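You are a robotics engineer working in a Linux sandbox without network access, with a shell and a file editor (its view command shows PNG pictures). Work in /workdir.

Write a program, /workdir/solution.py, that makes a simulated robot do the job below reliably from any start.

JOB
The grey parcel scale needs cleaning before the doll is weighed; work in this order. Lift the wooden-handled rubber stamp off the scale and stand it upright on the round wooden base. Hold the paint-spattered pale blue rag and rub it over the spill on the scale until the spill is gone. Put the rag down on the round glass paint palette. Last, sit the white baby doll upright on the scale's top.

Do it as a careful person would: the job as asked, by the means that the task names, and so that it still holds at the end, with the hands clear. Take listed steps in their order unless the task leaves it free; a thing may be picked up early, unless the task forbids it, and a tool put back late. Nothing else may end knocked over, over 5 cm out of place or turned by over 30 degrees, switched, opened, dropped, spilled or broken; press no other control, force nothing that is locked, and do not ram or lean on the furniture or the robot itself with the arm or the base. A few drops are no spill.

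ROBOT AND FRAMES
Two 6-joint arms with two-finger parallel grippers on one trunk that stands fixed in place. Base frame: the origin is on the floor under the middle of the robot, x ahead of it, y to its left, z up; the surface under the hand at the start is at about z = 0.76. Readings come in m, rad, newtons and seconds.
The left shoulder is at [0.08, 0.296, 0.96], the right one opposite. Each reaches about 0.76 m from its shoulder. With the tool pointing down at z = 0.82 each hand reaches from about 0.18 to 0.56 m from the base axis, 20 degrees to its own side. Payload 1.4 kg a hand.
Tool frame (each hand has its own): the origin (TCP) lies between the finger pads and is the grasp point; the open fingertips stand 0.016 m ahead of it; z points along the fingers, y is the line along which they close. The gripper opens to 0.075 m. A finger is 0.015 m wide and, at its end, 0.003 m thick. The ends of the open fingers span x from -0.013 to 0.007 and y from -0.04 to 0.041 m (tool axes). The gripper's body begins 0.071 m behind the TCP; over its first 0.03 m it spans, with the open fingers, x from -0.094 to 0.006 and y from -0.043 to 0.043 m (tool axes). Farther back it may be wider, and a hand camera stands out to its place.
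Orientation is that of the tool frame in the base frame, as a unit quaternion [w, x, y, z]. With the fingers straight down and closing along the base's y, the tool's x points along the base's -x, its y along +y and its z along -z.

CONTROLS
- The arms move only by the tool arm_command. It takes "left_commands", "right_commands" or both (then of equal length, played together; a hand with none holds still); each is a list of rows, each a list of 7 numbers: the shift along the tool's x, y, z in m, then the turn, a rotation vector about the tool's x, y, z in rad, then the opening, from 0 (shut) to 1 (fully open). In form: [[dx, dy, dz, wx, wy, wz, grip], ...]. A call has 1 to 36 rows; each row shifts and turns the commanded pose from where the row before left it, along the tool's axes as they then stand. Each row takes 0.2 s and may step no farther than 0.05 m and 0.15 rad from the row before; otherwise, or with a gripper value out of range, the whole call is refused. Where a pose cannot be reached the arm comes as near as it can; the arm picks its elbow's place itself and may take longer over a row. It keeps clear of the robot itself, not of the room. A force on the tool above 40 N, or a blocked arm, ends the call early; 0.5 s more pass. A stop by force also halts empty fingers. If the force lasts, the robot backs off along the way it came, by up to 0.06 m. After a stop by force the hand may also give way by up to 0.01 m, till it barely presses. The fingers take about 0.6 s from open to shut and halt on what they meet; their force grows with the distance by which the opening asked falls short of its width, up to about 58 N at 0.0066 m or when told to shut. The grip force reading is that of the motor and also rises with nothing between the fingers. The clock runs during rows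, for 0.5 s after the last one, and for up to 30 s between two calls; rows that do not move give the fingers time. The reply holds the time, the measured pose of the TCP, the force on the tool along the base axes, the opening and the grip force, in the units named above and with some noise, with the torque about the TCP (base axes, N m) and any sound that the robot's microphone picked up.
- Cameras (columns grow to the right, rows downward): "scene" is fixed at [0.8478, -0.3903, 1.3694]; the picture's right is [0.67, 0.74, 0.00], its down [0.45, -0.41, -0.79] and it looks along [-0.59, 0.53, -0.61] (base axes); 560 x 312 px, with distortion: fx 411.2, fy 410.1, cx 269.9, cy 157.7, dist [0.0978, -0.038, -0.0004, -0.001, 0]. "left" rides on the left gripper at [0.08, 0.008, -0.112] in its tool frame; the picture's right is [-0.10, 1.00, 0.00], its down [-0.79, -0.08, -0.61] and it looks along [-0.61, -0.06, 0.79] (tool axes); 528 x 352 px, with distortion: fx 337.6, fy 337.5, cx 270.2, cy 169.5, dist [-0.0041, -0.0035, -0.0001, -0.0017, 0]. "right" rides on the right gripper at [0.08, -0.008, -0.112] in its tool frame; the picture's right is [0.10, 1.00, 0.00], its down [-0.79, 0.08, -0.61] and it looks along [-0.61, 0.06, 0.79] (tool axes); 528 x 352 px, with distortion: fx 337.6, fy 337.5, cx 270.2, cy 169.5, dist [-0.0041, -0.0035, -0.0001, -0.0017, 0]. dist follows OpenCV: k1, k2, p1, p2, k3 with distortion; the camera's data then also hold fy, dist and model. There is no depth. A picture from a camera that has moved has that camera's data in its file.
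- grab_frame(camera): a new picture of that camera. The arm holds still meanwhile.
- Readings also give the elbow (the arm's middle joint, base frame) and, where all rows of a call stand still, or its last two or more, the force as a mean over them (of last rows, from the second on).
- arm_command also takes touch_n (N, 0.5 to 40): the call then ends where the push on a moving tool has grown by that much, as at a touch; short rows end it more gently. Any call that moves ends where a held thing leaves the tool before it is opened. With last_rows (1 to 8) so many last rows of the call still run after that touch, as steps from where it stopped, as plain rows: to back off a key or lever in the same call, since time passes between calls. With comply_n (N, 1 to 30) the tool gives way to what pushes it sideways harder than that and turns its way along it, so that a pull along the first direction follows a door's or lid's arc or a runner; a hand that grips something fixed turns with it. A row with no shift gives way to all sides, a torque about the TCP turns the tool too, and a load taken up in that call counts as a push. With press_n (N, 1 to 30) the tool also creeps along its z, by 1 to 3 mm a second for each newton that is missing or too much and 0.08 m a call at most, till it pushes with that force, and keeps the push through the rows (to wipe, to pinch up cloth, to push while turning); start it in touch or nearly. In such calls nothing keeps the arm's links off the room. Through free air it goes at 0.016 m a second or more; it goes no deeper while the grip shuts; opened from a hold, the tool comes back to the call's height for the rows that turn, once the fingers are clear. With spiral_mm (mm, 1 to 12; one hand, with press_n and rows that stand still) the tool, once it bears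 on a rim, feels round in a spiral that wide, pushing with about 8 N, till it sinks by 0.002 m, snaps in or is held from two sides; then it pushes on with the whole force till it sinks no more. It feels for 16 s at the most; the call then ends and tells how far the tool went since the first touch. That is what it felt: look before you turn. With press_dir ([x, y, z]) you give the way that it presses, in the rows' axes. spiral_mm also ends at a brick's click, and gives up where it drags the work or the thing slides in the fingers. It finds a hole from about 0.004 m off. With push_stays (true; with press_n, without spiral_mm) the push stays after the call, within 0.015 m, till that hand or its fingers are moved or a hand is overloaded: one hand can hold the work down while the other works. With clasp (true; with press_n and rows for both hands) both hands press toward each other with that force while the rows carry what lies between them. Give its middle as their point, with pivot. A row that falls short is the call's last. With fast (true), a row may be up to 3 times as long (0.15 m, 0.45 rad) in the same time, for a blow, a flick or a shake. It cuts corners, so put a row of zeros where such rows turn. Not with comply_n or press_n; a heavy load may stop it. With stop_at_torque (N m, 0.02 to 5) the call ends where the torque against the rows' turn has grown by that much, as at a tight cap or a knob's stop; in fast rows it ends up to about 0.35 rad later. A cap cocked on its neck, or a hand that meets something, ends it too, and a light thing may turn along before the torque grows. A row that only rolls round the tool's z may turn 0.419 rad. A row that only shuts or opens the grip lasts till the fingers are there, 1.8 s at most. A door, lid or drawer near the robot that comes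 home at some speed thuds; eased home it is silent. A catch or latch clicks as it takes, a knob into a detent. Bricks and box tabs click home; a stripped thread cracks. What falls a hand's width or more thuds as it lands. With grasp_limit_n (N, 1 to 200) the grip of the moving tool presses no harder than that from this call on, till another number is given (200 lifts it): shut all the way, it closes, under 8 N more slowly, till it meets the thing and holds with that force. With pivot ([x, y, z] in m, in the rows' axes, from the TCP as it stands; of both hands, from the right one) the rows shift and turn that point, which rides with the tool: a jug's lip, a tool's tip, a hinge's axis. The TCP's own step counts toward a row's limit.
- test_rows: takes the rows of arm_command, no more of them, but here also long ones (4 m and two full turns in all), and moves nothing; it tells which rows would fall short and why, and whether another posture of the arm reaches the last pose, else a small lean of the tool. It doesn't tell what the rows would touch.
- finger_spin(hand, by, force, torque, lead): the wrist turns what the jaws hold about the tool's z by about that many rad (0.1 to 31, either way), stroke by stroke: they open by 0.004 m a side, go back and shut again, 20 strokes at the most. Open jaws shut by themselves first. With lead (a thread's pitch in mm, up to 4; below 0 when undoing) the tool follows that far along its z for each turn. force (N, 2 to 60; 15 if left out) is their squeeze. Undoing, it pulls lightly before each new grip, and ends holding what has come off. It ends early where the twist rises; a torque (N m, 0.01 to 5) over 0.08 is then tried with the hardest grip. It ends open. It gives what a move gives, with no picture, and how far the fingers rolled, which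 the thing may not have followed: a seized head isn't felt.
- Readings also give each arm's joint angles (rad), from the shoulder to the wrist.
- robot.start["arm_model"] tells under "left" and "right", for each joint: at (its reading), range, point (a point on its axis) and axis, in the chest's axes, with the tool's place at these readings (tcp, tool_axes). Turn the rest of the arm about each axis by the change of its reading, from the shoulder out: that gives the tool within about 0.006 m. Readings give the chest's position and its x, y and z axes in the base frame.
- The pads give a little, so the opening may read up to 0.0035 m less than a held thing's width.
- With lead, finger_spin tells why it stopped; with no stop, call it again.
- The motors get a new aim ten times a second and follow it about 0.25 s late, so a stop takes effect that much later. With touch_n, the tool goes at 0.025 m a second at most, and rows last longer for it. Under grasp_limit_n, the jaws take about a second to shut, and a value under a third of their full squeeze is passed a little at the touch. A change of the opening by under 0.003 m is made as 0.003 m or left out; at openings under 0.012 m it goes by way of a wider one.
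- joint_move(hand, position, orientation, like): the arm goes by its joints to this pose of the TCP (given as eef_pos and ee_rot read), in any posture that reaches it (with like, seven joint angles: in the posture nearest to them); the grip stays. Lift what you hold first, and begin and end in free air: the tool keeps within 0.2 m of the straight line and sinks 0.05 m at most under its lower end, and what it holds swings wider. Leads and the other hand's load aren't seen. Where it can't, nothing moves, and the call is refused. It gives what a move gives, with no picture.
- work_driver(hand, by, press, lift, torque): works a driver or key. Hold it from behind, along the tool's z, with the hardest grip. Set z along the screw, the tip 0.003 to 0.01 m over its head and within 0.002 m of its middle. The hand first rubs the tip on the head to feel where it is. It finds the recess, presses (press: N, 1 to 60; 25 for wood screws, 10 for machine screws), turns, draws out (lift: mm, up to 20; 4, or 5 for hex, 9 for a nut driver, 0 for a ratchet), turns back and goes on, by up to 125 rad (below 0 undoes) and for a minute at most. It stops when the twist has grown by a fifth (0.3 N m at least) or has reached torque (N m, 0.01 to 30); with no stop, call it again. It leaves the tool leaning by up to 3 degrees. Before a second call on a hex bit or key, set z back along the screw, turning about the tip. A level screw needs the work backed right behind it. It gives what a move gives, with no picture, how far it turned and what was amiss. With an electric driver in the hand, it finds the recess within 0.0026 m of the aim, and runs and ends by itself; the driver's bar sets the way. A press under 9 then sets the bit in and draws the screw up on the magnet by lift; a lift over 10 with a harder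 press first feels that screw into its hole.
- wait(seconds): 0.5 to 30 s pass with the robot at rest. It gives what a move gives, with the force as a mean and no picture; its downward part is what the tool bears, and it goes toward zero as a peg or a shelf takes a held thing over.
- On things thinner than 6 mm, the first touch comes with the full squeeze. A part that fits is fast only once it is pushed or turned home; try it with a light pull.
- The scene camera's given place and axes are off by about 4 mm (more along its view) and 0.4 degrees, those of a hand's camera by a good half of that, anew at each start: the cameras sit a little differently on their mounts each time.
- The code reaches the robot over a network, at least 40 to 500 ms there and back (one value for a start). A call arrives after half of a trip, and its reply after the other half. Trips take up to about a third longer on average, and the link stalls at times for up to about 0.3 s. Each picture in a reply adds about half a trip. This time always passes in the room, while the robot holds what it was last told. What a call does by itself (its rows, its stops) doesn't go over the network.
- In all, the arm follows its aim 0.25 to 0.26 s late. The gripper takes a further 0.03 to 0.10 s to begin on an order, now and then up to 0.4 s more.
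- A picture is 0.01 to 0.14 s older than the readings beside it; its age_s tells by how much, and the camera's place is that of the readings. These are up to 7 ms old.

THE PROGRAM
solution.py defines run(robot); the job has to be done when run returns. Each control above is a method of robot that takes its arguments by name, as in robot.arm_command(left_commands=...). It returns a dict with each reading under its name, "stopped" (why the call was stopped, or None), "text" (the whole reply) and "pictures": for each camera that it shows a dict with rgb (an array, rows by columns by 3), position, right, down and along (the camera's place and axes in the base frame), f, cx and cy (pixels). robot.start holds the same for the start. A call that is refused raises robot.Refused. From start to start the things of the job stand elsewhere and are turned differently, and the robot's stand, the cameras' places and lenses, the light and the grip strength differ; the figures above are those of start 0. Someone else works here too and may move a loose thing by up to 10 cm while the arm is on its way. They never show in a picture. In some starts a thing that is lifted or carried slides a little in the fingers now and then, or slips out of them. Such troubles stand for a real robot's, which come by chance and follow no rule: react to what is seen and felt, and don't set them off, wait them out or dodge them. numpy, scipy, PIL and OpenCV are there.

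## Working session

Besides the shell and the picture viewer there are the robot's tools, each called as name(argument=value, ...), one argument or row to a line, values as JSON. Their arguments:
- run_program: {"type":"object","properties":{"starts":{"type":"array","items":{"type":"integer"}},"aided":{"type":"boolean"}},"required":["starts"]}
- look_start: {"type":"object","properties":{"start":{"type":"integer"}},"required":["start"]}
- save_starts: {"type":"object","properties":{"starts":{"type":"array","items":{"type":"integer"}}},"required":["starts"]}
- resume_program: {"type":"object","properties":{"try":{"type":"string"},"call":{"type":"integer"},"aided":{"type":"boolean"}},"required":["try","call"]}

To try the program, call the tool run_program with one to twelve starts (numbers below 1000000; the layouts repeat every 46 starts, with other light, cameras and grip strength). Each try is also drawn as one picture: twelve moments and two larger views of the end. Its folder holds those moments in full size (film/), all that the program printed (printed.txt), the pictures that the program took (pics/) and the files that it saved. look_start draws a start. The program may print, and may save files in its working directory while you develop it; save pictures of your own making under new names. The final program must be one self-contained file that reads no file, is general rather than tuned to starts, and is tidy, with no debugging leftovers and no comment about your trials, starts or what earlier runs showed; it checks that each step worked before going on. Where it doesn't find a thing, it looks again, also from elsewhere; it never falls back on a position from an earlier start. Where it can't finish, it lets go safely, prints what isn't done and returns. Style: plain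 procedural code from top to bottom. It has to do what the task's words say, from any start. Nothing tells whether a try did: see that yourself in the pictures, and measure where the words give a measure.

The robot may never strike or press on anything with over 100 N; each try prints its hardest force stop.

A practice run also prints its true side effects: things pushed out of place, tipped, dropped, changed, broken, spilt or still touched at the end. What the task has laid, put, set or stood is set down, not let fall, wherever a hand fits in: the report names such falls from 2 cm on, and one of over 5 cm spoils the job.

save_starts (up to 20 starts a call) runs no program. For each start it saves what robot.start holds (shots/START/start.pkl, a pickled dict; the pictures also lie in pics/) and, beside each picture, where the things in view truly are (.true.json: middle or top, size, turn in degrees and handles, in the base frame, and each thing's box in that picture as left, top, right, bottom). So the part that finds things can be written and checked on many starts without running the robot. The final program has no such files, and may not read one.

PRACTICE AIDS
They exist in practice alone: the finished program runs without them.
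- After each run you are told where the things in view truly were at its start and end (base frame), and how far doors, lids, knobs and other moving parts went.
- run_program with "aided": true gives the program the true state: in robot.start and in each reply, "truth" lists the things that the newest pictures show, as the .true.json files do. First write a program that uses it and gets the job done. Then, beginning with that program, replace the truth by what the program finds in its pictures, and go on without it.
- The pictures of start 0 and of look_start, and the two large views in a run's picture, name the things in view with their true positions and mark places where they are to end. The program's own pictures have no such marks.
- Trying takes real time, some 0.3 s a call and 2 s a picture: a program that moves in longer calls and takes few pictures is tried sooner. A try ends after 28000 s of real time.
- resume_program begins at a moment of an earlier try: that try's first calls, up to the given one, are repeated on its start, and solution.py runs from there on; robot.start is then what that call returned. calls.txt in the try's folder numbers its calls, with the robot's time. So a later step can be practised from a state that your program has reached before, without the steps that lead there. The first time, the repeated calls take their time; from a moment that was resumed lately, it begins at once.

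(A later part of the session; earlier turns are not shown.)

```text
truly, at the start (base frame, m): rubber stamp middle [0.39, 0.117, 0.817], turned 79.0 degrees; display base top [0.568, -0.029, 0.771], turned -72.0 degrees; paint rag middle [0.303, 0.358, 0.761], its own corners [[0.193, 0.451, 0.761], [0.208, 0.254, 0.761], [0.406, 0.268, 0.761], [0.391, 0.465, 0.761]], 100% lying open; glass lid palette middle [0.527, 0.359, 0.768], turned -85.0 degrees; baby doll middle [0.365, -0.024, 0.795], turned -172.0 degrees; parcel scale pan top [0.348, 0.12, 0.778], turned -90.0 degrees; doll head middle [0.365, -0.026, 0.86], turned to -0.0 degrees (shut 0.0, open 90.0); doll right arm middle [0.333, -0.047, 0.805], turned to -0.0 degrees (shut 0.0, open 60.0); parcel scale tare button middle [0.244, 0.065, 0.779], slid to -0.0 (shut 0.0, open 0.002); doll right leg middle [0.344, -0.059, 0.771], turned to 0.0 degrees (shut 0.0, open 80.0); doll left arm middle [0.402, -0.037, 0.805], turned to -0.0 degrees (shut 0.0, open 60.0); doll left leg middle [0.395, -0.051, 0.771], turned to 0.0 degrees (shut 0.0, open 80.0); parcel scale middle [0.33, 0.12, 0.769], turned -90.0 degrees; display base middle [0.568, -0.029, 0.766], turned -72.0 degrees; moss bag middle [0.579, 0.09, 0.77]; silicone finger cap middle [0.498, 0.507, 0.767], turned 161.0 degrees
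truly, at the end (base frame, m): rubber stamp middle [0.577, -0.036, 0.811], turned 105.0 degrees; display base top [0.568, -0.029, 0.771], turned -72.0 degrees; paint rag middle [0.522, 0.361, 0.788], its own corners [[0.473, 0.391, 0.775], [0.507, 0.334, 0.775], [0.581, 0.391, 0.771], [0.597, 0.378, 0.772]], 27% lying open; glass lid palette middle [0.527, 0.359, 0.768], turned -85.0 degrees; baby doll middle [0.353, 0.128, 0.813], turned -158.0 degrees; parcel scale pan top [0.348, 0.12, 0.778], turned -90.0 degrees; doll head middle [0.354, 0.126, 0.878], turned to -0.0 degrees (shut 0.0, open 90.0); silicone finger cap middle [0.498, 0.507, 0.767], turned 161.0 degrees; doll right arm middle [0.328, 0.098, 0.823], turned to -0.0 degrees (shut 0.0, open 60.0); doll left arm middle [0.392, 0.124, 0.823], turned to -0.0 degrees (shut 0.0, open 60.0); parcel scale middle [0.33, 0.12, 0.769], turned -90.0 degrees; silicone finger cap middle [0.55, 0.523, 0.767], turned -137.0 degrees; doll right leg middle [0.341, 0.089, 0.789], turned to 0.0 degrees (shut 0.0, open 80.0); doll left leg middle [0.388, 0.109, 0.789], turned to 0.0 degrees (shut 0.0, open 80.0); silicone finger cap middle [0.58, 0.601, 0.767], turned -161.0 degrees
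truly, parts that move: doll head turns from 0 (shut) to 90 (open) degrees: -0 at the start, -0 to -0 on the way, -0 at the end; doll right arm turns from 0 (shut) to 60 (open) degrees: -0 at the start, -0 to -0 on the way, -0 at the end; parcel scale tare button slides from 0 (shut) to 2 (open) mm: -0 at the start, -0 to -0 on the way, -0 at the end; doll right leg turns from 0 (shut) to 80 (open) degrees: 0 at the start, 0 to 0 on the way, 0 at the end; doll left arm turns from 0 (shut) to 60 (open) degrees: -0 at the start, -0 to -0 on the way, -0 at the end; doll left leg turns from 0 (shut) to 80 (open) degrees: 0 at the start, 0 to 0 on the way, 0 at the end; glue gun trigger turns from 0 (shut) to 17 (open) degrees: -0 at the start, -0 to -0 on the way, -0 at the end; loaded glue stick slides from 0 (shut) to 110 (open) mm: 0 at the start, 0 to 0 on the way, 0 at the end
Done: find the things
Done: stand the stamp on the wooden base
Done: wipe the spill off the scale
Done: put the rag on the palette
Done: sit the doll on the scale

start 9139: the program ran to its end; ended at 236 s after 178 calls; force stops 0; side effects: none; picture: runs/072_start9139/film.png
truly, at the start (base frame, m): rubber stamp middle [0.357, 0.074, 0.817], turned -98.0 degrees; display base top [0.496, -0.202, 0.771], turned -12.0 degrees; paint rag middle [0.253, 0.308, 0.761], its own corners [[0.143, 0.401, 0.761], [0.158, 0.204, 0.761], [0.356, 0.218, 0.761], [0.341, 0.415, 0.761]], 100% lying open; glass lid palette middle [0.504, 0.295, 0.768], turned -6.0 degrees; baby doll middle [0.287, -0.183, 0.795], turned -1.0 degrees; parcel scale pan top [0.298, 0.07, 0.778], turned -90.0 degrees; doll head middle [0.287, -0.181, 0.86], turned to -0.0 degrees (shut 0.0,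 open 90.0); doll right arm middle [0.322, -0.165, 0.805], turned to -0.0 degrees (shut 0.0, open 60.0); doll left arm middle [0.253, -0.164, 0.805], turned to -0.0 degrees (shut 0.0, open 60.0); doll right leg middle [0.313, -0.152, 0.771], turned to -0.0 degrees (shut 0.0, open 80.0); doll left leg middle [0.262, -0.151, 0.771], turned to -0.0 degrees (shut 0.0, open 80.0); parcel scale middle [0.28, 0.07, 0.769], turned -90.0 degrees; parcel scale tare button middle [0.194, 0.015, 0.779], slid to -0.0 (shut 0.0, open 0.002); display base middle [0.496, -0.202, 0.766], turned -12.0 degrees; moss bag middle [0.529, 0.04, 0.77]; yarn comb middle [0.67, -0.09, 0.762], turned -82.0 degrees
truly, at the end (base frame, m): rubber stamp middle [0.493, -0.201, 0.811], turned -135.0 degrees; display base top [0.496, -0.202, 0.771], turned -12.0 degrees; paint rag middle [0.489, 0.328, 0.788], its own corners [[0.492, 0.29, 0.778], [0.434, 0.278, 0.77], [0.567, 0.312, 0.771], [0.553, 0.331, 0.772]], 27% lying open; glass lid palette middle [0.504, 0.295, 0.768], turned -6.0 degrees; baby doll middle [0.298, 0.065, 0.813], turned -24.0 degrees; parcel scale pan top [0.298, 0.07, 0.778], turned -90.0 degrees; silicone finger cap middle [0.448, 0.457, 0.767], turned 161.0 degrees; silicone finger cap middle [0.5, 0.473, 0.767], turned -137.0 degrees; doll left arm middle [0.273, 0.095, 0.823], turned to -0.0 degrees (shut 0.0, open 60.0); silicone finger cap middle [0.53, 0.551, 0.767], turned -161.0 degrees; doll left leg middle [0.287, 0.104, 0.789], turned to 0.0 degrees (shut 0.0, open 80.0); doll head middle [0.299, 0.067, 0.878], turned to -0.0 degrees (shut 0.0, open 90.0); doll right leg middle [0.334, 0.083, 0.789], turned to 0.0 degrees (shut 0.0, open 80.0); doll right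 arm middle [0.337, 0.068, 0.823], turned to -0.0 degrees (shut 0.0, open 60.0); glue gun trigger middle [0.563, 0.599, 0.777], turned to -0.0 degrees (shut 0.0, open 17.0); parcel scale middle [0.28, 0.07, 0.769], turned -90.0 degrees
truly, parts that move: doll head turns from 0 (shut) to 90 (open) degrees: -0 at the start, -0 to -0 on the way, -0 at the end; doll right arm turns from 0 (shut) to 60 (open) degrees: -0 at the start, -0 to -0 on the way, -0 at the end; doll left arm turns from 0 (shut) to 60 (open) degrees: -0 at the start, -0 to -0 on the way, -0 at the end; doll right leg turns from 0 (shut) to 80 (open) degrees: -0 at the start, -0 to -0 on the way, 0 at the end; doll left leg turns from 0 (shut) to 80 (open) degrees: -0 at the start, -0 to -0 on the way, 0 at the end; parcel scale tare button slides from 0 (shut) to 2 (open) mm: -0 at the start, -0 to -0 on the way, -0 at the end; glue gun trigger turns from 0 (shut) to 17 (open) degrees: -0 at the start, -0 to -0 on the way, -0 at the end
Done: find the things
Done: stand the stamp on the wooden base
Done: wipe the spill off the scale
Done: put the rag on the palette
Done: sit the doll on the scale

start 9147: the program ran to its end; ended at 259 s after 205 calls; force stops 0; side effects: none; picture: runs/072_start9147/film.png
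truly, at the start (base frame, m): rubber stamp middle [0.354, 0.161, 0.817], turned -1.0 degrees; display base top [0.573, -0.046, 0.771], turned -84.0 degrees; paint rag middle [0.253, 0.408, 0.761], its own corners [[0.143, 0.501, 0.761], [0.158, 0.304, 0.761], [0.356, 0.318, 0.761], [0.341, 0.515, 0.761]], 100% lying open; glass lid palette middle [0.489, 0.428, 0.768], turned 0.0 degrees; baby doll middle [0.379, -0.117, 0.795], turned -101.0 degrees; parcel scale pan top [0.298, 0.17, 0.778], turned -90.0 degrees; parcel scale middle [0.28, 0.17, 0.769], turned -90.0 degrees; doll head middle [0.381, -0.117, 0.86], turned to 0.0 degrees (shut 0.0, open 90.0); doll left arm middle [0.403, -0.086, 0.805], turned to -0.0 degrees (shut 0.0, open 60.0); doll left leg middle [0.414, -0.098, 0.771], turned to -0.0 degrees (shut 0.0, open 80.0); doll right arm middle [0.391, -0.155, 0.805], turned to -0.0 degrees (shut 0.0, open 60.0); doll right leg middle [0.405, -0.148, 0.771], turned to -0.0 degrees (shut 0.0, open 80.0); moss bag middle [0.529, 0.14, 0.77]; display base middle [0.573, -0.046, 0.766], turned -84.0 degrees; silicone finger cap middle [0.448, 0.557, 0.767], turned 161.0 degrees; silicone finger cap middle [0.5, 0.573, 0.767], turned -137.0 degrees
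truly, at the end (base frame, m): rubber stamp middle [0.573, -0.044, 0.811], turned -31.0 degrees; display base top [0.573, -0.046, 0.771], turned -84.0 degrees; paint rag middle [0.484, 0.439, 0.789], its own corners [[0.542, 0.458, 0.772], [0.451, 0.476, 0.772], [0.471, 0.426, 0.777], [0.523, 0.415, 0.775]], 21% lying open; glass lid palette middle [0.489, 0.428, 0.768], turned 0.0 degrees; baby doll middle [0.306, 0.176, 0.813], turned -70.0 degrees; parcel scale pan top [0.298, 0.17, 0.778], turned -90.0 degrees; doll left arm middle [0.311, 0.215, 0.823], turned to -0.0 degrees (shut 0.0, open 60.0); doll head middle [0.307, 0.177, 0.878], turned to 0.0 degrees (shut 0.0, open 90.0); doll left leg middle [0.326, 0.211, 0.789], turned to 0.0 degrees (shut 0.0, open 80.0); silicone finger cap middle [0.448, 0.557, 0.767], turned 161.0 degrees; parcel scale middle [0.28, 0.17, 0.769], turned -90.0 degrees; doll right arm middle [0.335, 0.15, 0.823], turned to -0.0 degrees (shut 0.0, open 60.0); doll right leg middle [0.344, 0.163, 0.789], turned to 0.0 degrees (shut 0.0, open 80.0); silicone finger cap middle [0.5, 0.573, 0.767], turned -137.0 degrees; silicone finger cap middle [0.53, 0.651, 0.767], turned -161.0 degrees
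truly, parts that move: doll head turns from 0 (shut) to 90 (open) degrees: 0 at the start, 0 to 0 on the way, 0 at the end; doll left arm turns from 0 (shut) to 60 (open) degrees: -0 at the start, -0 to -0 on the way, -0 at the end; doll left leg turns from 0 (shut) to 80 (open) degrees: -0 at the start, -0 to -0 on the way, 0 at the end; doll right arm turns from 0 (shut) to 60 (open) degrees: -0 at the start, -0 to -0 on the way, -0 at the end; doll right leg turns from 0 (shut) to 80 (open) degrees: -0 at the start, -0 to -0 on the way, 0 at the end; parcel scale tare button slides from 0 (shut) to 2 (open) mm: -0 at the start, -0 to -0 on the way, -0 at the end; glue gun trigger turns from 0 (shut) to 17 (open) degrees: -0 at the start, -0 to -0 on the way, -0 at the end
Done: find the things
Done: stand the stamp on the wooden base
Done: wipe the spill off the scale
Done: put the rag on the palette
Done: sit the doll on the scale
```

```bash
cd /workdir/dev; cp ../solution.py ../solution_clean_v7.py; mkdir -p ../dev_bak12; cp a_head.py b_motion.py c_vision.py d_job.py ../dev_bak12/; python v_clean.py 072; grep -c wait ../runs/072_*/calls.txt
```

```text
../runs/072_start9061/calls.txt:0
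../runs/072_start9102/calls.txt:0
../runs/072_start9107/calls.txt:0
../runs/072_start9111/calls.txt:0
../runs/072_start9113/calls.txt:0
../runs/072_start9118/calls.txt:0
../runs/072_start9122/calls.txt:0
../runs/072_start9126/calls.txt:0
../runs/072_start9139/calls.txt:0
../runs/072_start9143/calls.txt:0
../runs/072_start9147/calls.txt:0
../runs/072_start9153/calls.txt:0
```

View /workdir/dev/m2.png

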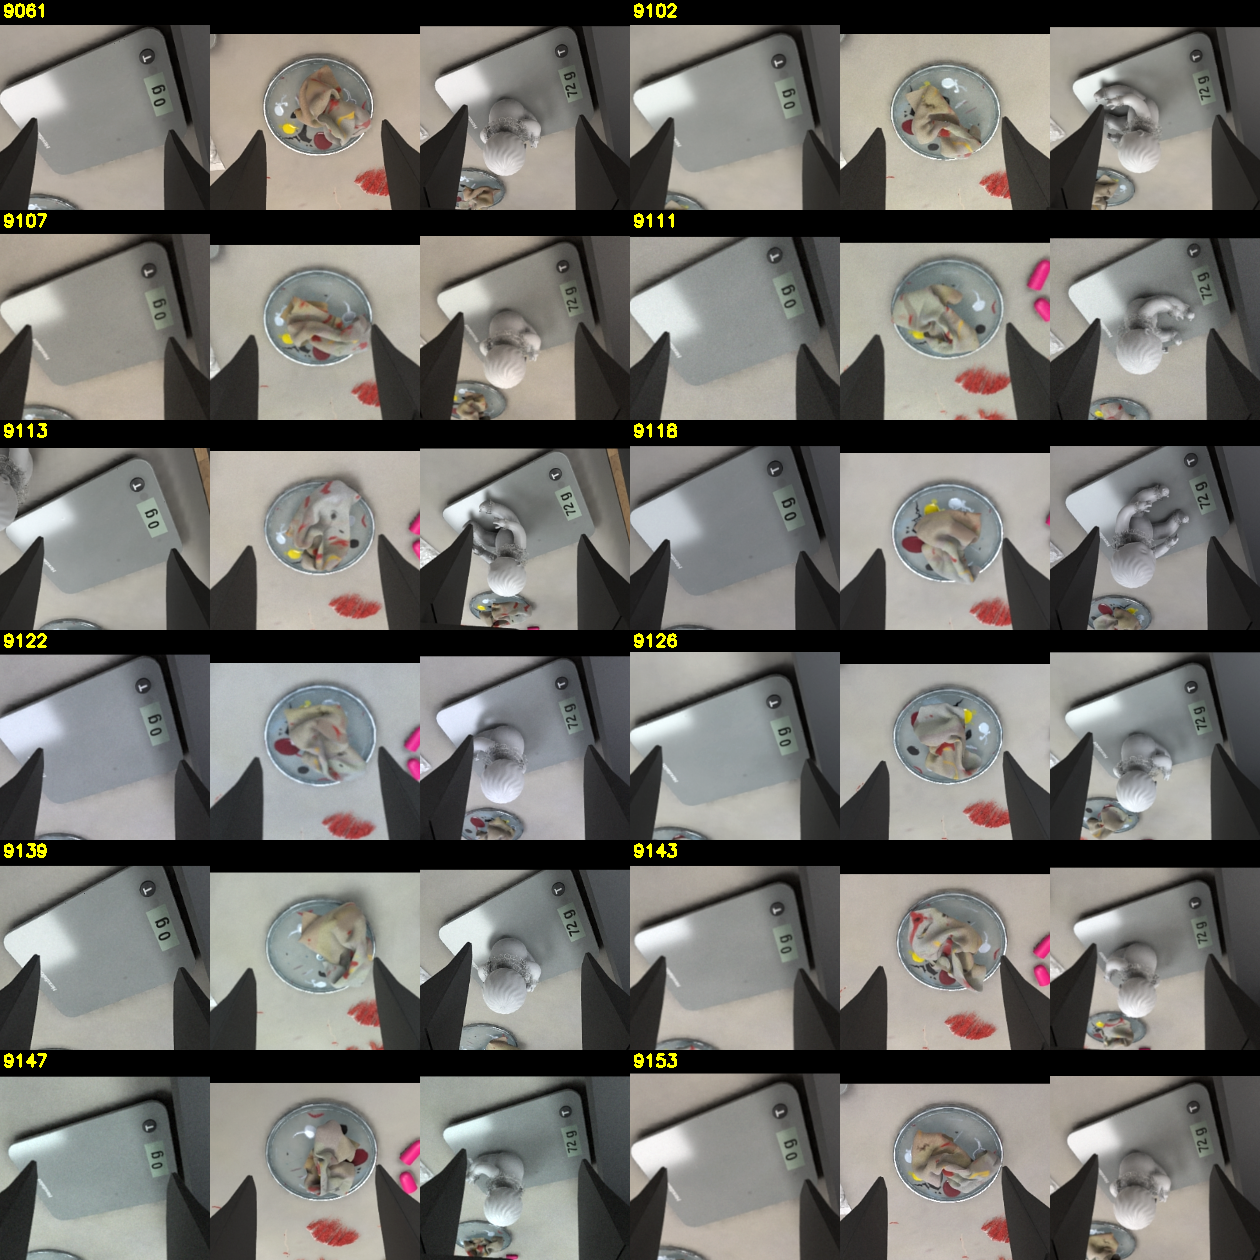

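```bash
cd /workdir; for s in 9201 9204 9207 9213 9216 9220 9223 9226 9229 9234 9237 9242; do ls -d runs/*_start$s shots/$s 2>/dev/null; done; cmp solution.py solution_clean_v7.py && echo same
```

```text
same
```

run_program(
  starts=[9201,9204,9207,9213,9216,9220,9223,9226,9229,9234,9237,9242],
)

```text
start 9201: the program ran to its end; ended at 300 s after 204 calls; force stops 0; side effects: none; picture: runs/073_start9201/film.png
truly, at the start (base frame, m): rubber stamp middle [0.347, 0.186, 0.817], turned -154.0 degrees; display base top [0.509, -0.013, 0.771], turned 155.0 degrees; paint rag middle [0.253, 0.408, 0.761], its own corners [[0.143, 0.501, 0.761], [0.158, 0.304, 0.761], [0.356, 0.318, 0.761], [0.341, 0.515, 0.761]], 100% lying open; glass lid palette middle [0.486, 0.399, 0.768], turned 27.0 degrees; baby doll middle [0.287, -0.097, 0.795], turned 143.0 degrees; parcel scale pan top [0.298, 0.17, 0.778], turned -90.0 degrees; doll head middle [0.286, -0.099, 0.86], turned to -0.0 degrees (shut 0.0, open 90.0); doll right arm middle [0.248, -0.091, 0.805], turned to -0.0 degrees (shut 0.0, open 60.0); doll left arm middle [0.304, -0.133, 0.805], turned to -0.0 degrees (shut 0.0, open 60.0); doll right leg middle [0.248, -0.107, 0.771], turned to -0.0 degrees (shut 0.0, open 80.0); doll left leg middle [0.288, -0.137, 0.771], turned to -0.0 degrees (shut 0.0, open 80.0); parcel scale middle [0.28, 0.17, 0.769], turned -90.0 degrees; display base middle [0.509, -0.013, 0.766], turned 155.0 degrees; moss bag middle [0.529, 0.14, 0.77]; silicone finger cap middle [0.448, 0.557, 0.767], turned 161.0 degrees; silicone finger cap middle [0.5, 0.573, 0.767], turned -137.0 degrees
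truly, at the end (base frame, m): rubber stamp middle [0.511, -0.016, 0.811], turned 179.0 degrees; display base top [0.509, -0.013, 0.771], turned 155.0 degrees; paint rag middle [0.48, 0.407, 0.788], its own corners [[0.488, 0.492, 0.765], [0.472, 0.381, 0.776], [0.466, 0.365, 0.775], [0.515, 0.442, 0.773]], 24% lying open; glass lid palette middle [0.486, 0.399, 0.768], turned 27.0 degrees; baby doll middle [0.305, 0.179, 0.813], turned 166.0 degrees; doll head middle [0.304, 0.177, 0.878], turned to 0.1 degrees (shut 0.0, open 90.0); doll right arm middle [0.266, 0.17, 0.823], turned to -0.0 degrees (shut 0.0, open 60.0); silicone finger cap middle [0.448, 0.557, 0.767], turned 161.0 degrees; doll left arm middle [0.334, 0.153, 0.823], turned to -0.0 degrees (shut 0.0, open 60.0); parcel scale middle [0.28, 0.17, 0.769], turned -90.0 degrees; doll left leg middle [0.322, 0.143, 0.789], turned to 0.0 degrees (shut 0.0, open 80.0); silicone finger cap middle [0.5, 0.573, 0.767], turned -137.0 degrees; parcel scale tare button middle [0.194, 0.115, 0.779], slid to -0.0 (shut 0.0, open 0.002); silicone finger cap middle [0.53, 0.651, 0.767], turned -161.0 degrees
truly, parts that move: doll head turns from 0 (shut) to 90 (open) degrees: -0 at the start, -0 to 0.1 on the way, 0.1 at the end; doll right arm turns from 0 (shut) to 60 (open) degrees: -0 at the start, -0 to -0 on the way, -0 at the end; doll left arm turns from 0 (shut) to 60 (open) degrees: -0 at the start, -0 to -0 on the way, -0 at the end; doll right leg turns from 0 (shut) to 80 (open) degrees: -0 at the start, -0 to -0 on the way, 0 at the end; doll left leg turns from 0 (shut) to 80 (open) degrees: -0 at the start, -0 to -0 on the way, 0 at the end; parcel scale tare button slides from 0 (shut) to 2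 (open) mm: -0 at the start, -0 to -0 on the way, -0 at the end; glue gun trigger turns from 0 (shut) to 17 (open) degrees: -0 at the start, -0 to -0 on the way, -0 at the end
Done: find the things
Done: stand the stamp on the wooden base
Done: wipe the spill off the scale
Done: put the rag on the palette
Done: sit the doll on the scale

start 9204: the program ran to its end; ended at 224 s after 191 calls; force stops 0; side effects: none; picture: runs/073_start9204/film.png
truly, at the start (base frame, m): rubber stamp middle [0.402, 0.082, 0.817], turned -90.0 degrees; display base top [0.454, -0.115, 0.771], turned -8.0 degrees; paint rag middle [0.303, 0.308, 0.761], its own corners [[0.193, 0.401, 0.761], [0.208, 0.204, 0.761], [0.406, 0.218, 0.761], [0.391, 0.415, 0.761]], 100% lying open; glass lid palette middle [0.542, 0.304, 0.768], turned 114.0 degrees; baby doll middle [0.216, -0.089, 0.795], turned -175.0 degrees; parcel scale pan top [0.348, 0.07, 0.778], turned -90.0 degrees; doll head middle [0.216, -0.091, 0.86], turned to -0.0 degrees (shut 0.0, open 90.0); doll left arm middle [0.252, -0.104, 0.805], turned to -0.0 degrees (shut 0.0, open 60.0); parcel scale tare button middle [0.244, 0.015, 0.779], slid to -0.0 (shut 0.0, open 0.002); doll left leg middle [0.244, -0.118, 0.771], turned to -0.0 degrees (shut 0.0, open 80.0); parcel scale middle [0.33, 0.07, 0.769], turned -90.0 degrees; display base middle [0.454, -0.115, 0.766], turned -8.0 degrees; moss bag middle [0.579, 0.04, 0.77]; silicone finger cap middle [0.498, 0.457, 0.767], turned 161.0 degrees
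truly, at the end (base frame, m): rubber stamp middle [0.444, -0.12, 0.811], turned -112.0 degrees; display base top [0.454, -0.115, 0.771], turned -7.0 degrees; paint rag middle [0.542, 0.323, 0.789], its own corners [[0.497, 0.326, 0.773], [0.49, 0.288, 0.773], [0.568, 0.315, 0.776], [0.612, 0.333, 0.77]], 22% lying open; glass lid palette middle [0.542, 0.304, 0.768], turned 114.0 degrees; baby doll middle [0.346, 0.068, 0.813], turned -159.0 degrees; parcel scale pan top [0.348, 0.07, 0.778], turned -90.0 degrees; silicone finger cap middle [0.498, 0.457, 0.767], turned 161.0 degrees; silicone finger cap middle [0.55, 0.473, 0.767], turned -137.0 degrees; doll head middle [0.346, 0.066, 0.878], turned to -0.0 degrees (shut 0.0, open 90.0); silicone finger cap middle [0.58, 0.551, 0.767], turned -161.0 degrees; doll left arm middle [0.385, 0.063, 0.823], turned to -0.0 degrees (shut 0.0, open 60.0); parcel scale middle [0.33, 0.07, 0.769], turned -90.0 degrees; display base middle [0.454, -0.115, 0.766], turned -7.0 degrees
truly, parts that move: doll head turns from 0 (shut) to 90 (open) degrees: -0 at the start, -0 to -0 on the way, -0 at the end; doll left arm turns from 0 (shut) to 60 (open) degrees: -0 at the start, -0 to -0 on the way, -0 at the end; parcel scale tare button slides from 0 (shut) to 2 (open) mm: -0 at the start, -0 to -0 on the way, -0 at the end; doll left leg turns from 0 (shut) to 80 (open) degrees: -0 at the start, -0 to -0 on the way, 0 at the end; doll right arm turns from 0 (shut) to 60 (open) degrees: -0 at the start, -0 to -0 on the way, -0 at the end; doll right leg turns from 0 (shut) to 80 (open) degrees: -0 at the start, -0 to -0 on the way, 0 at the end; glue gun trigger turns from 0 (shut) to 17 (open) degrees: -0 at the start, -0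 to -0 on the way, -0 at the end
Done: find the things
Done: stand the stamp on the wooden base
Done: wipe the spill off the scale
Done: put the rag on the palette
Done: sit the doll on the scale

start 9207: the program ran to its end; ended at 260 s after 196 calls; force stops 0; side effects: none; picture: runs/073_start9207/film.png
truly, at the start (base frame, m): rubber stamp middle [0.509, 0.059, 0.817], turned 3.0 degrees; display base top [0.555, -0.183, 0.771], turned -66.0 degrees; paint rag middle [0.403, 0.308, 0.761], its own corners [[0.293, 0.401, 0.761], [0.308, 0.204, 0.761], [0.506, 0.218, 0.761], [0.491, 0.415, 0.761]], 100% lying open; glass lid palette middle [0.641, 0.302, 0.768], turned 89.0 degrees; baby doll middle [0.325, -0.243, 0.795], turned -10.0 degrees; parcel scale pan top [0.448, 0.07, 0.778], turned -90.0 degrees; doll head middle [0.325, -0.241, 0.86], turned to 0.0 degrees (shut 0.0, open 90.0); parcel scale tare button middle [0.344, 0.015, 0.779], slid to -0.0 (shut 0.0, open 0.002); doll left arm middle [0.294, -0.219, 0.805], turned to -0.0 degrees (shut 0.0, open 60.0); parcel scale middle [0.43, 0.07, 0.769], turned -90.0 degrees; doll left leg middle [0.305, -0.208, 0.771], turned to -0.0 degrees (shut 0.0, open 80.0); doll right arm middle [0.362, -0.231, 0.805], turned to -0.0 degrees (shut 0.0, open 60.0); doll right leg middle [0.356, -0.217, 0.771], turned to -0.0 degrees (shut 0.0, open 80.0); display base middle [0.555, -0.183, 0.766], turned -66.0 degrees; moss bag middle [0.679, 0.04, 0.77]; silicone finger cap middle [0.598, 0.457, 0.767], turned 161.0 degrees
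truly, at the end (base frame, m): rubber stamp middle [0.552, -0.183, 0.811], turned -22.0 degrees; display base top [0.555, -0.183, 0.771], turned -66.0 degrees; paint rag middle [0.647, 0.294, 0.79], its own corners [[0.609, 0.32, 0.775], [0.612, 0.283, 0.775], [0.68, 0.299, 0.775], [0.698, 0.299, 0.772]], 22% lying open; glass lid palette middle [0.641, 0.302, 0.768], turned 89.0 degrees; baby doll middle [0.455, 0.074, 0.813], turned 25.0 degrees; silicone finger cap middle [0.598, 0.457, 0.767], turned 161.0 degrees; doll left arm middle [0.416, 0.076, 0.823], turned to -0.0 degrees (shut 0.0, open 60.0); doll left leg middle [0.419, 0.092, 0.789], turned to 0.0 degrees (shut 0.0, open 80.0); doll head middle [0.454, 0.076, 0.878], turned to 0.0 degrees (shut 0.0, open 90.0)
truly, parts that move: doll head turns from 0 (shut) to 90 (open) degrees: 0 at the start, 0 to 0 on the way, 0 at the end; parcel scale tare button slides from 0 (shut) to 2 (open) mm: -0 at the start, -0 to -0 on the way, -0 at the end; doll left arm turns from 0 (shut) to 60 (open) degrees: -0 at the start, -0 to -0 on the way, -0 at the end; doll left leg turns from 0 (shut) to 80 (open) degrees: -0 at the start, -0 to -0 on the way, 0 at the end; doll right arm turns from 0 (shut) to 60 (open) degrees: -0 at the start, -0 to -0 on the way, -0 at the end; doll right leg turns from 0 (shut) to 80 (open) degrees: -0 at the start, -0 to -0 on the way, 0 at the end; glue gun trigger turns from 0 (shut) to 17 (open) degrees: -0 at the start, -0 to -0 on the way, -0 at the end
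Done: find the things
Done: stand the stamp on the wooden base
Done: wipe the spill off the scale
Done: put the rag on the palette
Done: sit the doll on the scale

start 9213: the program ran to its end; ended at 235 s after 194 calls; force stops 0; side effects: none; picture: runs/073_start9213/film.png
truly, at the start (base frame, m): rubber stamp middle [0.357, 0.119, 0.817], turned -99.0 degrees; display base top [0.52, -0.066, 0.771], turned 46.0 degrees; paint rag middle [0.253, 0.358, 0.761], its own corners [[0.143, 0.451, 0.761], [0.158, 0.254, 0.761], [0.356, 0.268, 0.761], [0.341, 0.465, 0.761]], 100% lying open; glass lid palette middle [0.515, 0.368, 0.768], turned -93.0 degrees; baby doll middle [0.231, -0.064, 0.795], turned -108.0 degrees; parcel scale pan top [0.298, 0.12, 0.778], turned -90.0 degrees; doll head middle [0.233, -0.065, 0.86], turned to -0.0 degrees (shut 0.0, open 90.0); doll left arm middle [0.259, -0.037, 0.805], turned to -0.0 degrees (shut 0.0, open 60.0); doll right arm middle [0.238, -0.103, 0.805], turned to -0.0 degrees (shut 0.0, open 60.0); doll left leg middle [0.268, -0.049, 0.771], turned to -0.0 degrees (shut 0.0, open 80.0); doll right leg middle [0.253, -0.098, 0.771], turned to -0.0 degrees (shut 0.0, open 80.0); parcel scale middle [0.28, 0.12, 0.769], turned -90.0 degrees; display base middle [0.52, -0.066, 0.766], turned 46.0 degrees; moss bag middle [0.529, 0.09, 0.77]; silicone finger cap middle [0.448, 0.507, 0.767], turned 161.0 degrees; silicone finger cap middle [0.5, 0.523, 0.767], turned -137.0 degrees
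truly, at the end (base frame, m): rubber stamp middle [0.509, -0.07, 0.811], turned -125.0 degrees; display base top [0.52, -0.066, 0.771], turned 46.0 degrees; paint rag middle [0.517, 0.376, 0.787], its own corners [[0.539, 0.409, 0.774], [0.492, 0.351, 0.78], [0.489, 0.344, 0.776], [0.544, 0.443, 0.769]], 22% lying open; glass lid palette middle [0.515, 0.368, 0.768], turned -93.0 degrees; baby doll middle [0.297, 0.118, 0.813], turned -100.0 degrees; silicone finger cap middle [0.448, 0.507, 0.767], turned 161.0 degrees; doll left arm middle [0.321, 0.149, 0.823], turned to -0.0 degrees (shut 0.0, open 60.0); doll head middle [0.299, 0.118, 0.878], turned to -0.1 degrees (shut 0.0, open 90.0); silicone finger cap middle [0.5, 0.523, 0.767], turned -137.0 degrees; doll left leg middle [0.332, 0.138, 0.789], turned to 0.0 degrees (shut 0.0, open 80.0); parcel scale middle [0.28, 0.12, 0.769], turned -90.0 degrees; doll right arm middle [0.309, 0.081, 0.823], turned to -0.0 degrees (shut 0.0, open 60.0); doll right leg middle [0.323, 0.088, 0.789], turned to 0.0 degrees (shut 0.0, open 80.0); silicone finger cap middle [0.53, 0.601, 0.767], turned -161.0 degrees; glue gun trigger middle [0.563, 0.649, 0.777], turned to -0.0 degrees (shut 0.0, open 17.0)
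truly, parts that move: doll head turns from 0 (shut) to 90 (open) degrees: -0 at the start, -0.1 to -0 on the way, -0.1 at the end; doll left arm turns from 0 (shut) to 60 (open) degrees: -0 at the start, -0 to -0 on the way, -0 at the end; doll right arm turns from 0 (shut) to 60 (open) degrees: -0 at the start, -0 to -0 on the way, -0 at the end; doll left leg turns from 0 (shut) to 80 (open) degrees: -0 at the start, -0 to -0 on the way, 0 at the end; doll right leg turns from 0 (shut) to 80 (open) degrees: -0 at the start, -0 to -0 on the way, 0 at the end; glue gun trigger turns from 0 (shut) to 17 (open) degrees: -0 at the start, -0 to -0 on the way, -0 at the end; parcel scale tare button slides from 0 (shut) to 2 (open) mm: -0 at the start, -0 to -0 on the way, -0 at the end; loaded glue stick slides from 0 (shut) to 110 (open) mm: 0 at the start, 0 to 0 on the way, 0 at the end
Done: find the things
Done: stand the stamp on the wooden base
Done: wipe the spill off the scale
Done: put the rag on the palette
Done: sit the doll on the scale

start 9216: the program ran to its end; ended at 244 s after 201 calls; force stops 0; side effects: none; picture: runs/073_start9216/film.png
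truly, at the start (base frame, m): rubber stamp middle [0.348, 0.17, 0.817], turned -90.0 degrees; display base top [0.449, -0.116, 0.771], turned 121.0 degrees; paint rag middle [0.253, 0.408, 0.761], its own corners [[0.143, 0.501, 0.761], [0.158, 0.304, 0.761], [0.356, 0.318, 0.761], [0.341, 0.515, 0.761]], 100% lying open; glass lid palette middle [0.487, 0.415, 0.768], turned 167.0 degrees; baby doll middle [0.29, -0.023, 0.795], turned 32.0 degrees; parcel scale pan top [0.298, 0.17, 0.778], turned -90.0 degrees; doll head middle [0.289, -0.021, 0.86], turned to -0.0 degrees (shut 0.0, open 90.0); doll right arm middle [0.31, 0.011, 0.805], turned to -0.0 degrees (shut 0.0, open 60.0); doll left arm middle [0.251, -0.025, 0.805], turned to -0.0 degrees (shut 0.0, open 60.0); doll right leg middle [0.295, 0.017, 0.771], turned to -0.0 degrees (shut 0.0, open 80.0); doll left leg middle [0.252, -0.01, 0.771], turned to -0.0 degrees (shut 0.0, open 80.0); parcel scale middle [0.28, 0.17, 0.769], turned -90.0 degrees; display base middle [0.449, -0.116, 0.766], turned 121.0 degrees; moss bag middle [0.529, 0.14, 0.77]; silicone finger cap middle [0.448, 0.557, 0.767], turned 161.0 degrees; silicone finger cap middle [0.5, 0.573, 0.767], turned -137.0 degrees
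truly, at the end (base frame, m): rubber stamp middle [0.454, -0.117, 0.811], turned -105.0 degrees; display base top [0.449, -0.116, 0.771], turned 121.0 degrees; paint rag middle [0.488, 0.405, 0.79], its own corners [[0.525, 0.428, 0.775], [0.438, 0.394, 0.774], [0.475, 0.433, 0.776], [0.519, 0.447, 0.775]], 21% lying open; glass lid palette middle [0.487, 0.415, 0.768], turned 167.0 degrees; baby doll middle [0.308, 0.185, 0.813], turned 46.0 degrees; doll head middle [0.306, 0.186, 0.878], turned to -2.2 degrees (shut 0.0, open 90.0); doll right arm middle [0.318, 0.223, 0.823], turned to -0.0 degrees (shut 0.0, open 60.0); doll right leg middle [0.303, 0.225, 0.789], turned to -0.0 degrees (shut 0.0, open 80.0); doll left arm middle [0.271, 0.173, 0.823], turned to -0.0 degrees (shut 0.0, open 60.0); doll left leg middle [0.268, 0.188, 0.789], turned to 0.0 degrees (shut 0.0, open 80.0); parcel scale middle [0.28, 0.17, 0.769], turned -90.0 degrees; silicone finger cap middle [0.448, 0.557, 0.767], turned 161.0 degrees; silicone finger cap middle [0.5, 0.573, 0.767], turned -137.0 degrees; silicone finger cap middle [0.53, 0.651, 0.767], turned -161.0 degrees
truly, parts that move: doll head turns from 0 (shut) to 90 (open) degrees: -0 at the start, -2.2 to -0 on the way, -2.2 at the end; doll right arm turns from 0 (shut) to 60 (open) degrees: -0 at the start, -0 to -0 on the way, -0 at the end; doll left arm turns from 0 (shut) to 60 (open) degrees: -0 at the start, -0 to -0 on the way, -0 at the end; doll right leg turns from 0 (shut) to 80 (open) degrees: -0 at the start, -0 to -0 on the way, -0 at the end; doll left leg turns from 0 (shut) to 80 (open) degrees: -0 at the start, -0 to -0 on the way, 0 at the end; parcel scale tare button slides from 0 (shut)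 to 2 (open) mm: -0 at the start, -0 to -0 on the way, -0 at the end; glue gun trigger turns from 0 (shut) to 17 (open) degrees: -0 at the start, -0 to -0 on the way, -0 at the end; loaded glue stick slides from 0 (shut) to 110 (open) mm: 0 at the start, 0 to 0 on the way, 0 at the end
Done: find the things
Done: stand the stamp on the wooden base
Done: wipe the spill off the scale
Done: put the rag on the palette
Done: sit the doll on the scale

start 9220: the program ran to its end; ended at 245 s after 184 calls; force stops 0; side effects: none; picture: runs/073_start9220/film.png
truly, at the start (base frame, m): rubber stamp middle [0.385, 0.124, 0.817], turned -126.0 degrees; display base top [0.614, -0.122, 0.771], turned -95.0 degrees; paint rag middle [0.303, 0.358, 0.761], its own corners [[0.193, 0.451, 0.761], [0.208, 0.254, 0.761], [0.406, 0.268, 0.761], [0.391, 0.465, 0.761]], 100% lying open; glass lid palette middle [0.513, 0.39, 0.768], turned -178.0 degrees; baby doll middle [0.219, -0.078, 0.795], turned -114.0 degrees; parcel scale pan top [0.348, 0.12, 0.778], turned -90.0 degrees; doll head middle [0.221, -0.079, 0.86], turned to -0.0 degrees (shut 0.0, open 90.0); doll left arm middle [0.25, -0.054, 0.805], turned to -0.0 degrees (shut 0.0, open 60.0); doll right arm middle [0.222, -0.117, 0.805], turned to -0.0 degrees (shut 0.0, open 60.0); doll left leg middle [0.258, -0.067, 0.771], turned to -0.0 degrees (shut 0.0, open 80.0); parcel scale tare button middle [0.244, 0.065, 0.779], slid to -0.0 (shut 0.0, open 0.002); doll right leg middle [0.237, -0.114, 0.771], turned to -0.0 degrees (shut 0.0, open 80.0); parcel scale middle [0.33, 0.12, 0.769], turned -90.0 degrees; moss bag middle [0.579, 0.09, 0.77]; silicone finger cap middle [0.498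, 0.507, 0.767], turned 161.0 degrees; display base middle [0.614, -0.122, 0.766], turned -95.0 degrees
truly, at the end (base frame, m): rubber stamp middle [0.61, -0.124, 0.811], turned -160.0 degrees; display base top [0.614, -0.122, 0.771], turned -95.0 degrees; paint rag middle [0.513, 0.404, 0.788], its own corners [[0.499, 0.4, 0.778], [0.465, 0.383, 0.774], [0.512, 0.445, 0.78], [0.541, 0.474, 0.763]], 21% lying open; glass lid palette middle [0.513, 0.39, 0.768], turned -178.0 degrees; baby doll middle [0.353, 0.124, 0.813], turned -113.0 degrees; silicone finger cap middle [0.498, 0.507, 0.767], turned 161.0 degrees; doll head middle [0.355, 0.123, 0.878], turned to -0.1 degrees (shut 0.0, open 90.0); doll left arm middle [0.384, 0.148, 0.823], turned to -0.0 degrees (shut 0.0, open 60.0); parcel scale middle [0.33, 0.12, 0.769], turned -90.0 degrees; doll left leg middle [0.392, 0.135, 0.789], turned to 0.0 degrees (shut 0.0, open 80.0); doll right arm middle [0.357, 0.085, 0.823], turned to -0.0 degrees (shut 0.0, open 60.0); parcel scale tare button middle [0.244, 0.065, 0.779], slid to -0.0 (shut 0.0, open 0.002); doll right leg middle [0.372, 0.088, 0.789], turned to 0.0 degrees (shut 0.0, open 80.0); silicone finger cap middle [0.58, 0.601, 0.767], turned -161.0 degrees
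truly, parts that move: doll head turns from 0 (shut) to 90 (open) degrees: -0 at the start, -0.1 to -0 on the way, -0.1 at the end; doll left arm turns from 0 (shut) to 60 (open) degrees: -0 at the start, -0 to -0 on the way, -0 at the end; doll right arm turns from 0 (shut) to 60 (open) degrees: -0 at the start, -0 to -0 on the way, -0 at the end; doll left leg turns from 0 (shut) to 80 (open) degrees: -0 at the start, -0 to -0 on the way, 0 at the end; parcel scale tare button slides from 0 (shut) to 2 (open) mm: -0 at the start, -0 to -0 on the way, -0 at the end; doll right leg turns from 0 (shut) to 80 (open) degrees: -0 at the start, -0 to -0 on the way, 0 at the end; glue gun trigger turns from 0 (shut) to 17 (open) degrees: -0 at the start, -0 to -0 on the way, -0 at the end; loaded glue stick slides from 0 (shut) to 110 (open) mm: 0 at the start, 0 to 0 on the way, 0 at the end
Done: find the things
Done: stand the stamp on the wooden base
Done: wipe the spill off the scale
Done: put the rag on the palette
Done: sit the doll on the scale

start 9223: the program ran to its end; ended at 267 s after 191 calls; force stops 0; side effects: none; picture: runs/073_start9223/film.png
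truly, at the start (base frame, m): rubber stamp middle [0.339, 0.116, 0.817], turned 95.0 degrees; display base top [0.525, -0.06, 0.771], turned 172.0 degrees; paint rag middle [0.253, 0.358, 0.761], its own corners [[0.143, 0.451, 0.761], [0.158, 0.254, 0.761], [0.356, 0.268, 0.761], [0.341, 0.465, 0.761]], 100% lying open; glass lid palette middle [0.493, 0.329, 0.768], turned 162.0 degrees; baby doll middle [0.33, -0.121, 0.795], turned -138.0 degrees; parcel scale pan top [0.298, 0.12, 0.778], turned -90.0 degrees; doll head middle [0.331, -0.123, 0.86], turned to 0.0 degrees (shut 0.0, open 90.0); parcel scale tare button middle [0.194, 0.065, 0.779], slid to -0.0 (shut 0.0, open 0.002); parcel scale middle [0.28, 0.12, 0.769], turned -90.0 degrees; doll left arm middle [0.368, -0.111, 0.805], turned to -0.0 degrees (shut 0.0, open 60.0); doll right arm middle [0.317, -0.158, 0.805], turned to -0.0 degrees (shut 0.0, open 60.0); doll left leg middle [0.37, -0.127, 0.771], turned to -0.0 degrees (shut 0.0, open 80.0); doll right leg middle [0.332, -0.161, 0.771], turned to -0.0 degrees (shut 0.0, open 80.0); display base middle [0.525, -0.06, 0.766], turned 172.0 degrees; moss bag middle [0.529, 0.09, 0.77]; silicone finger cap middle [0.448, 0.507, 0.767], turned 161.0 degrees
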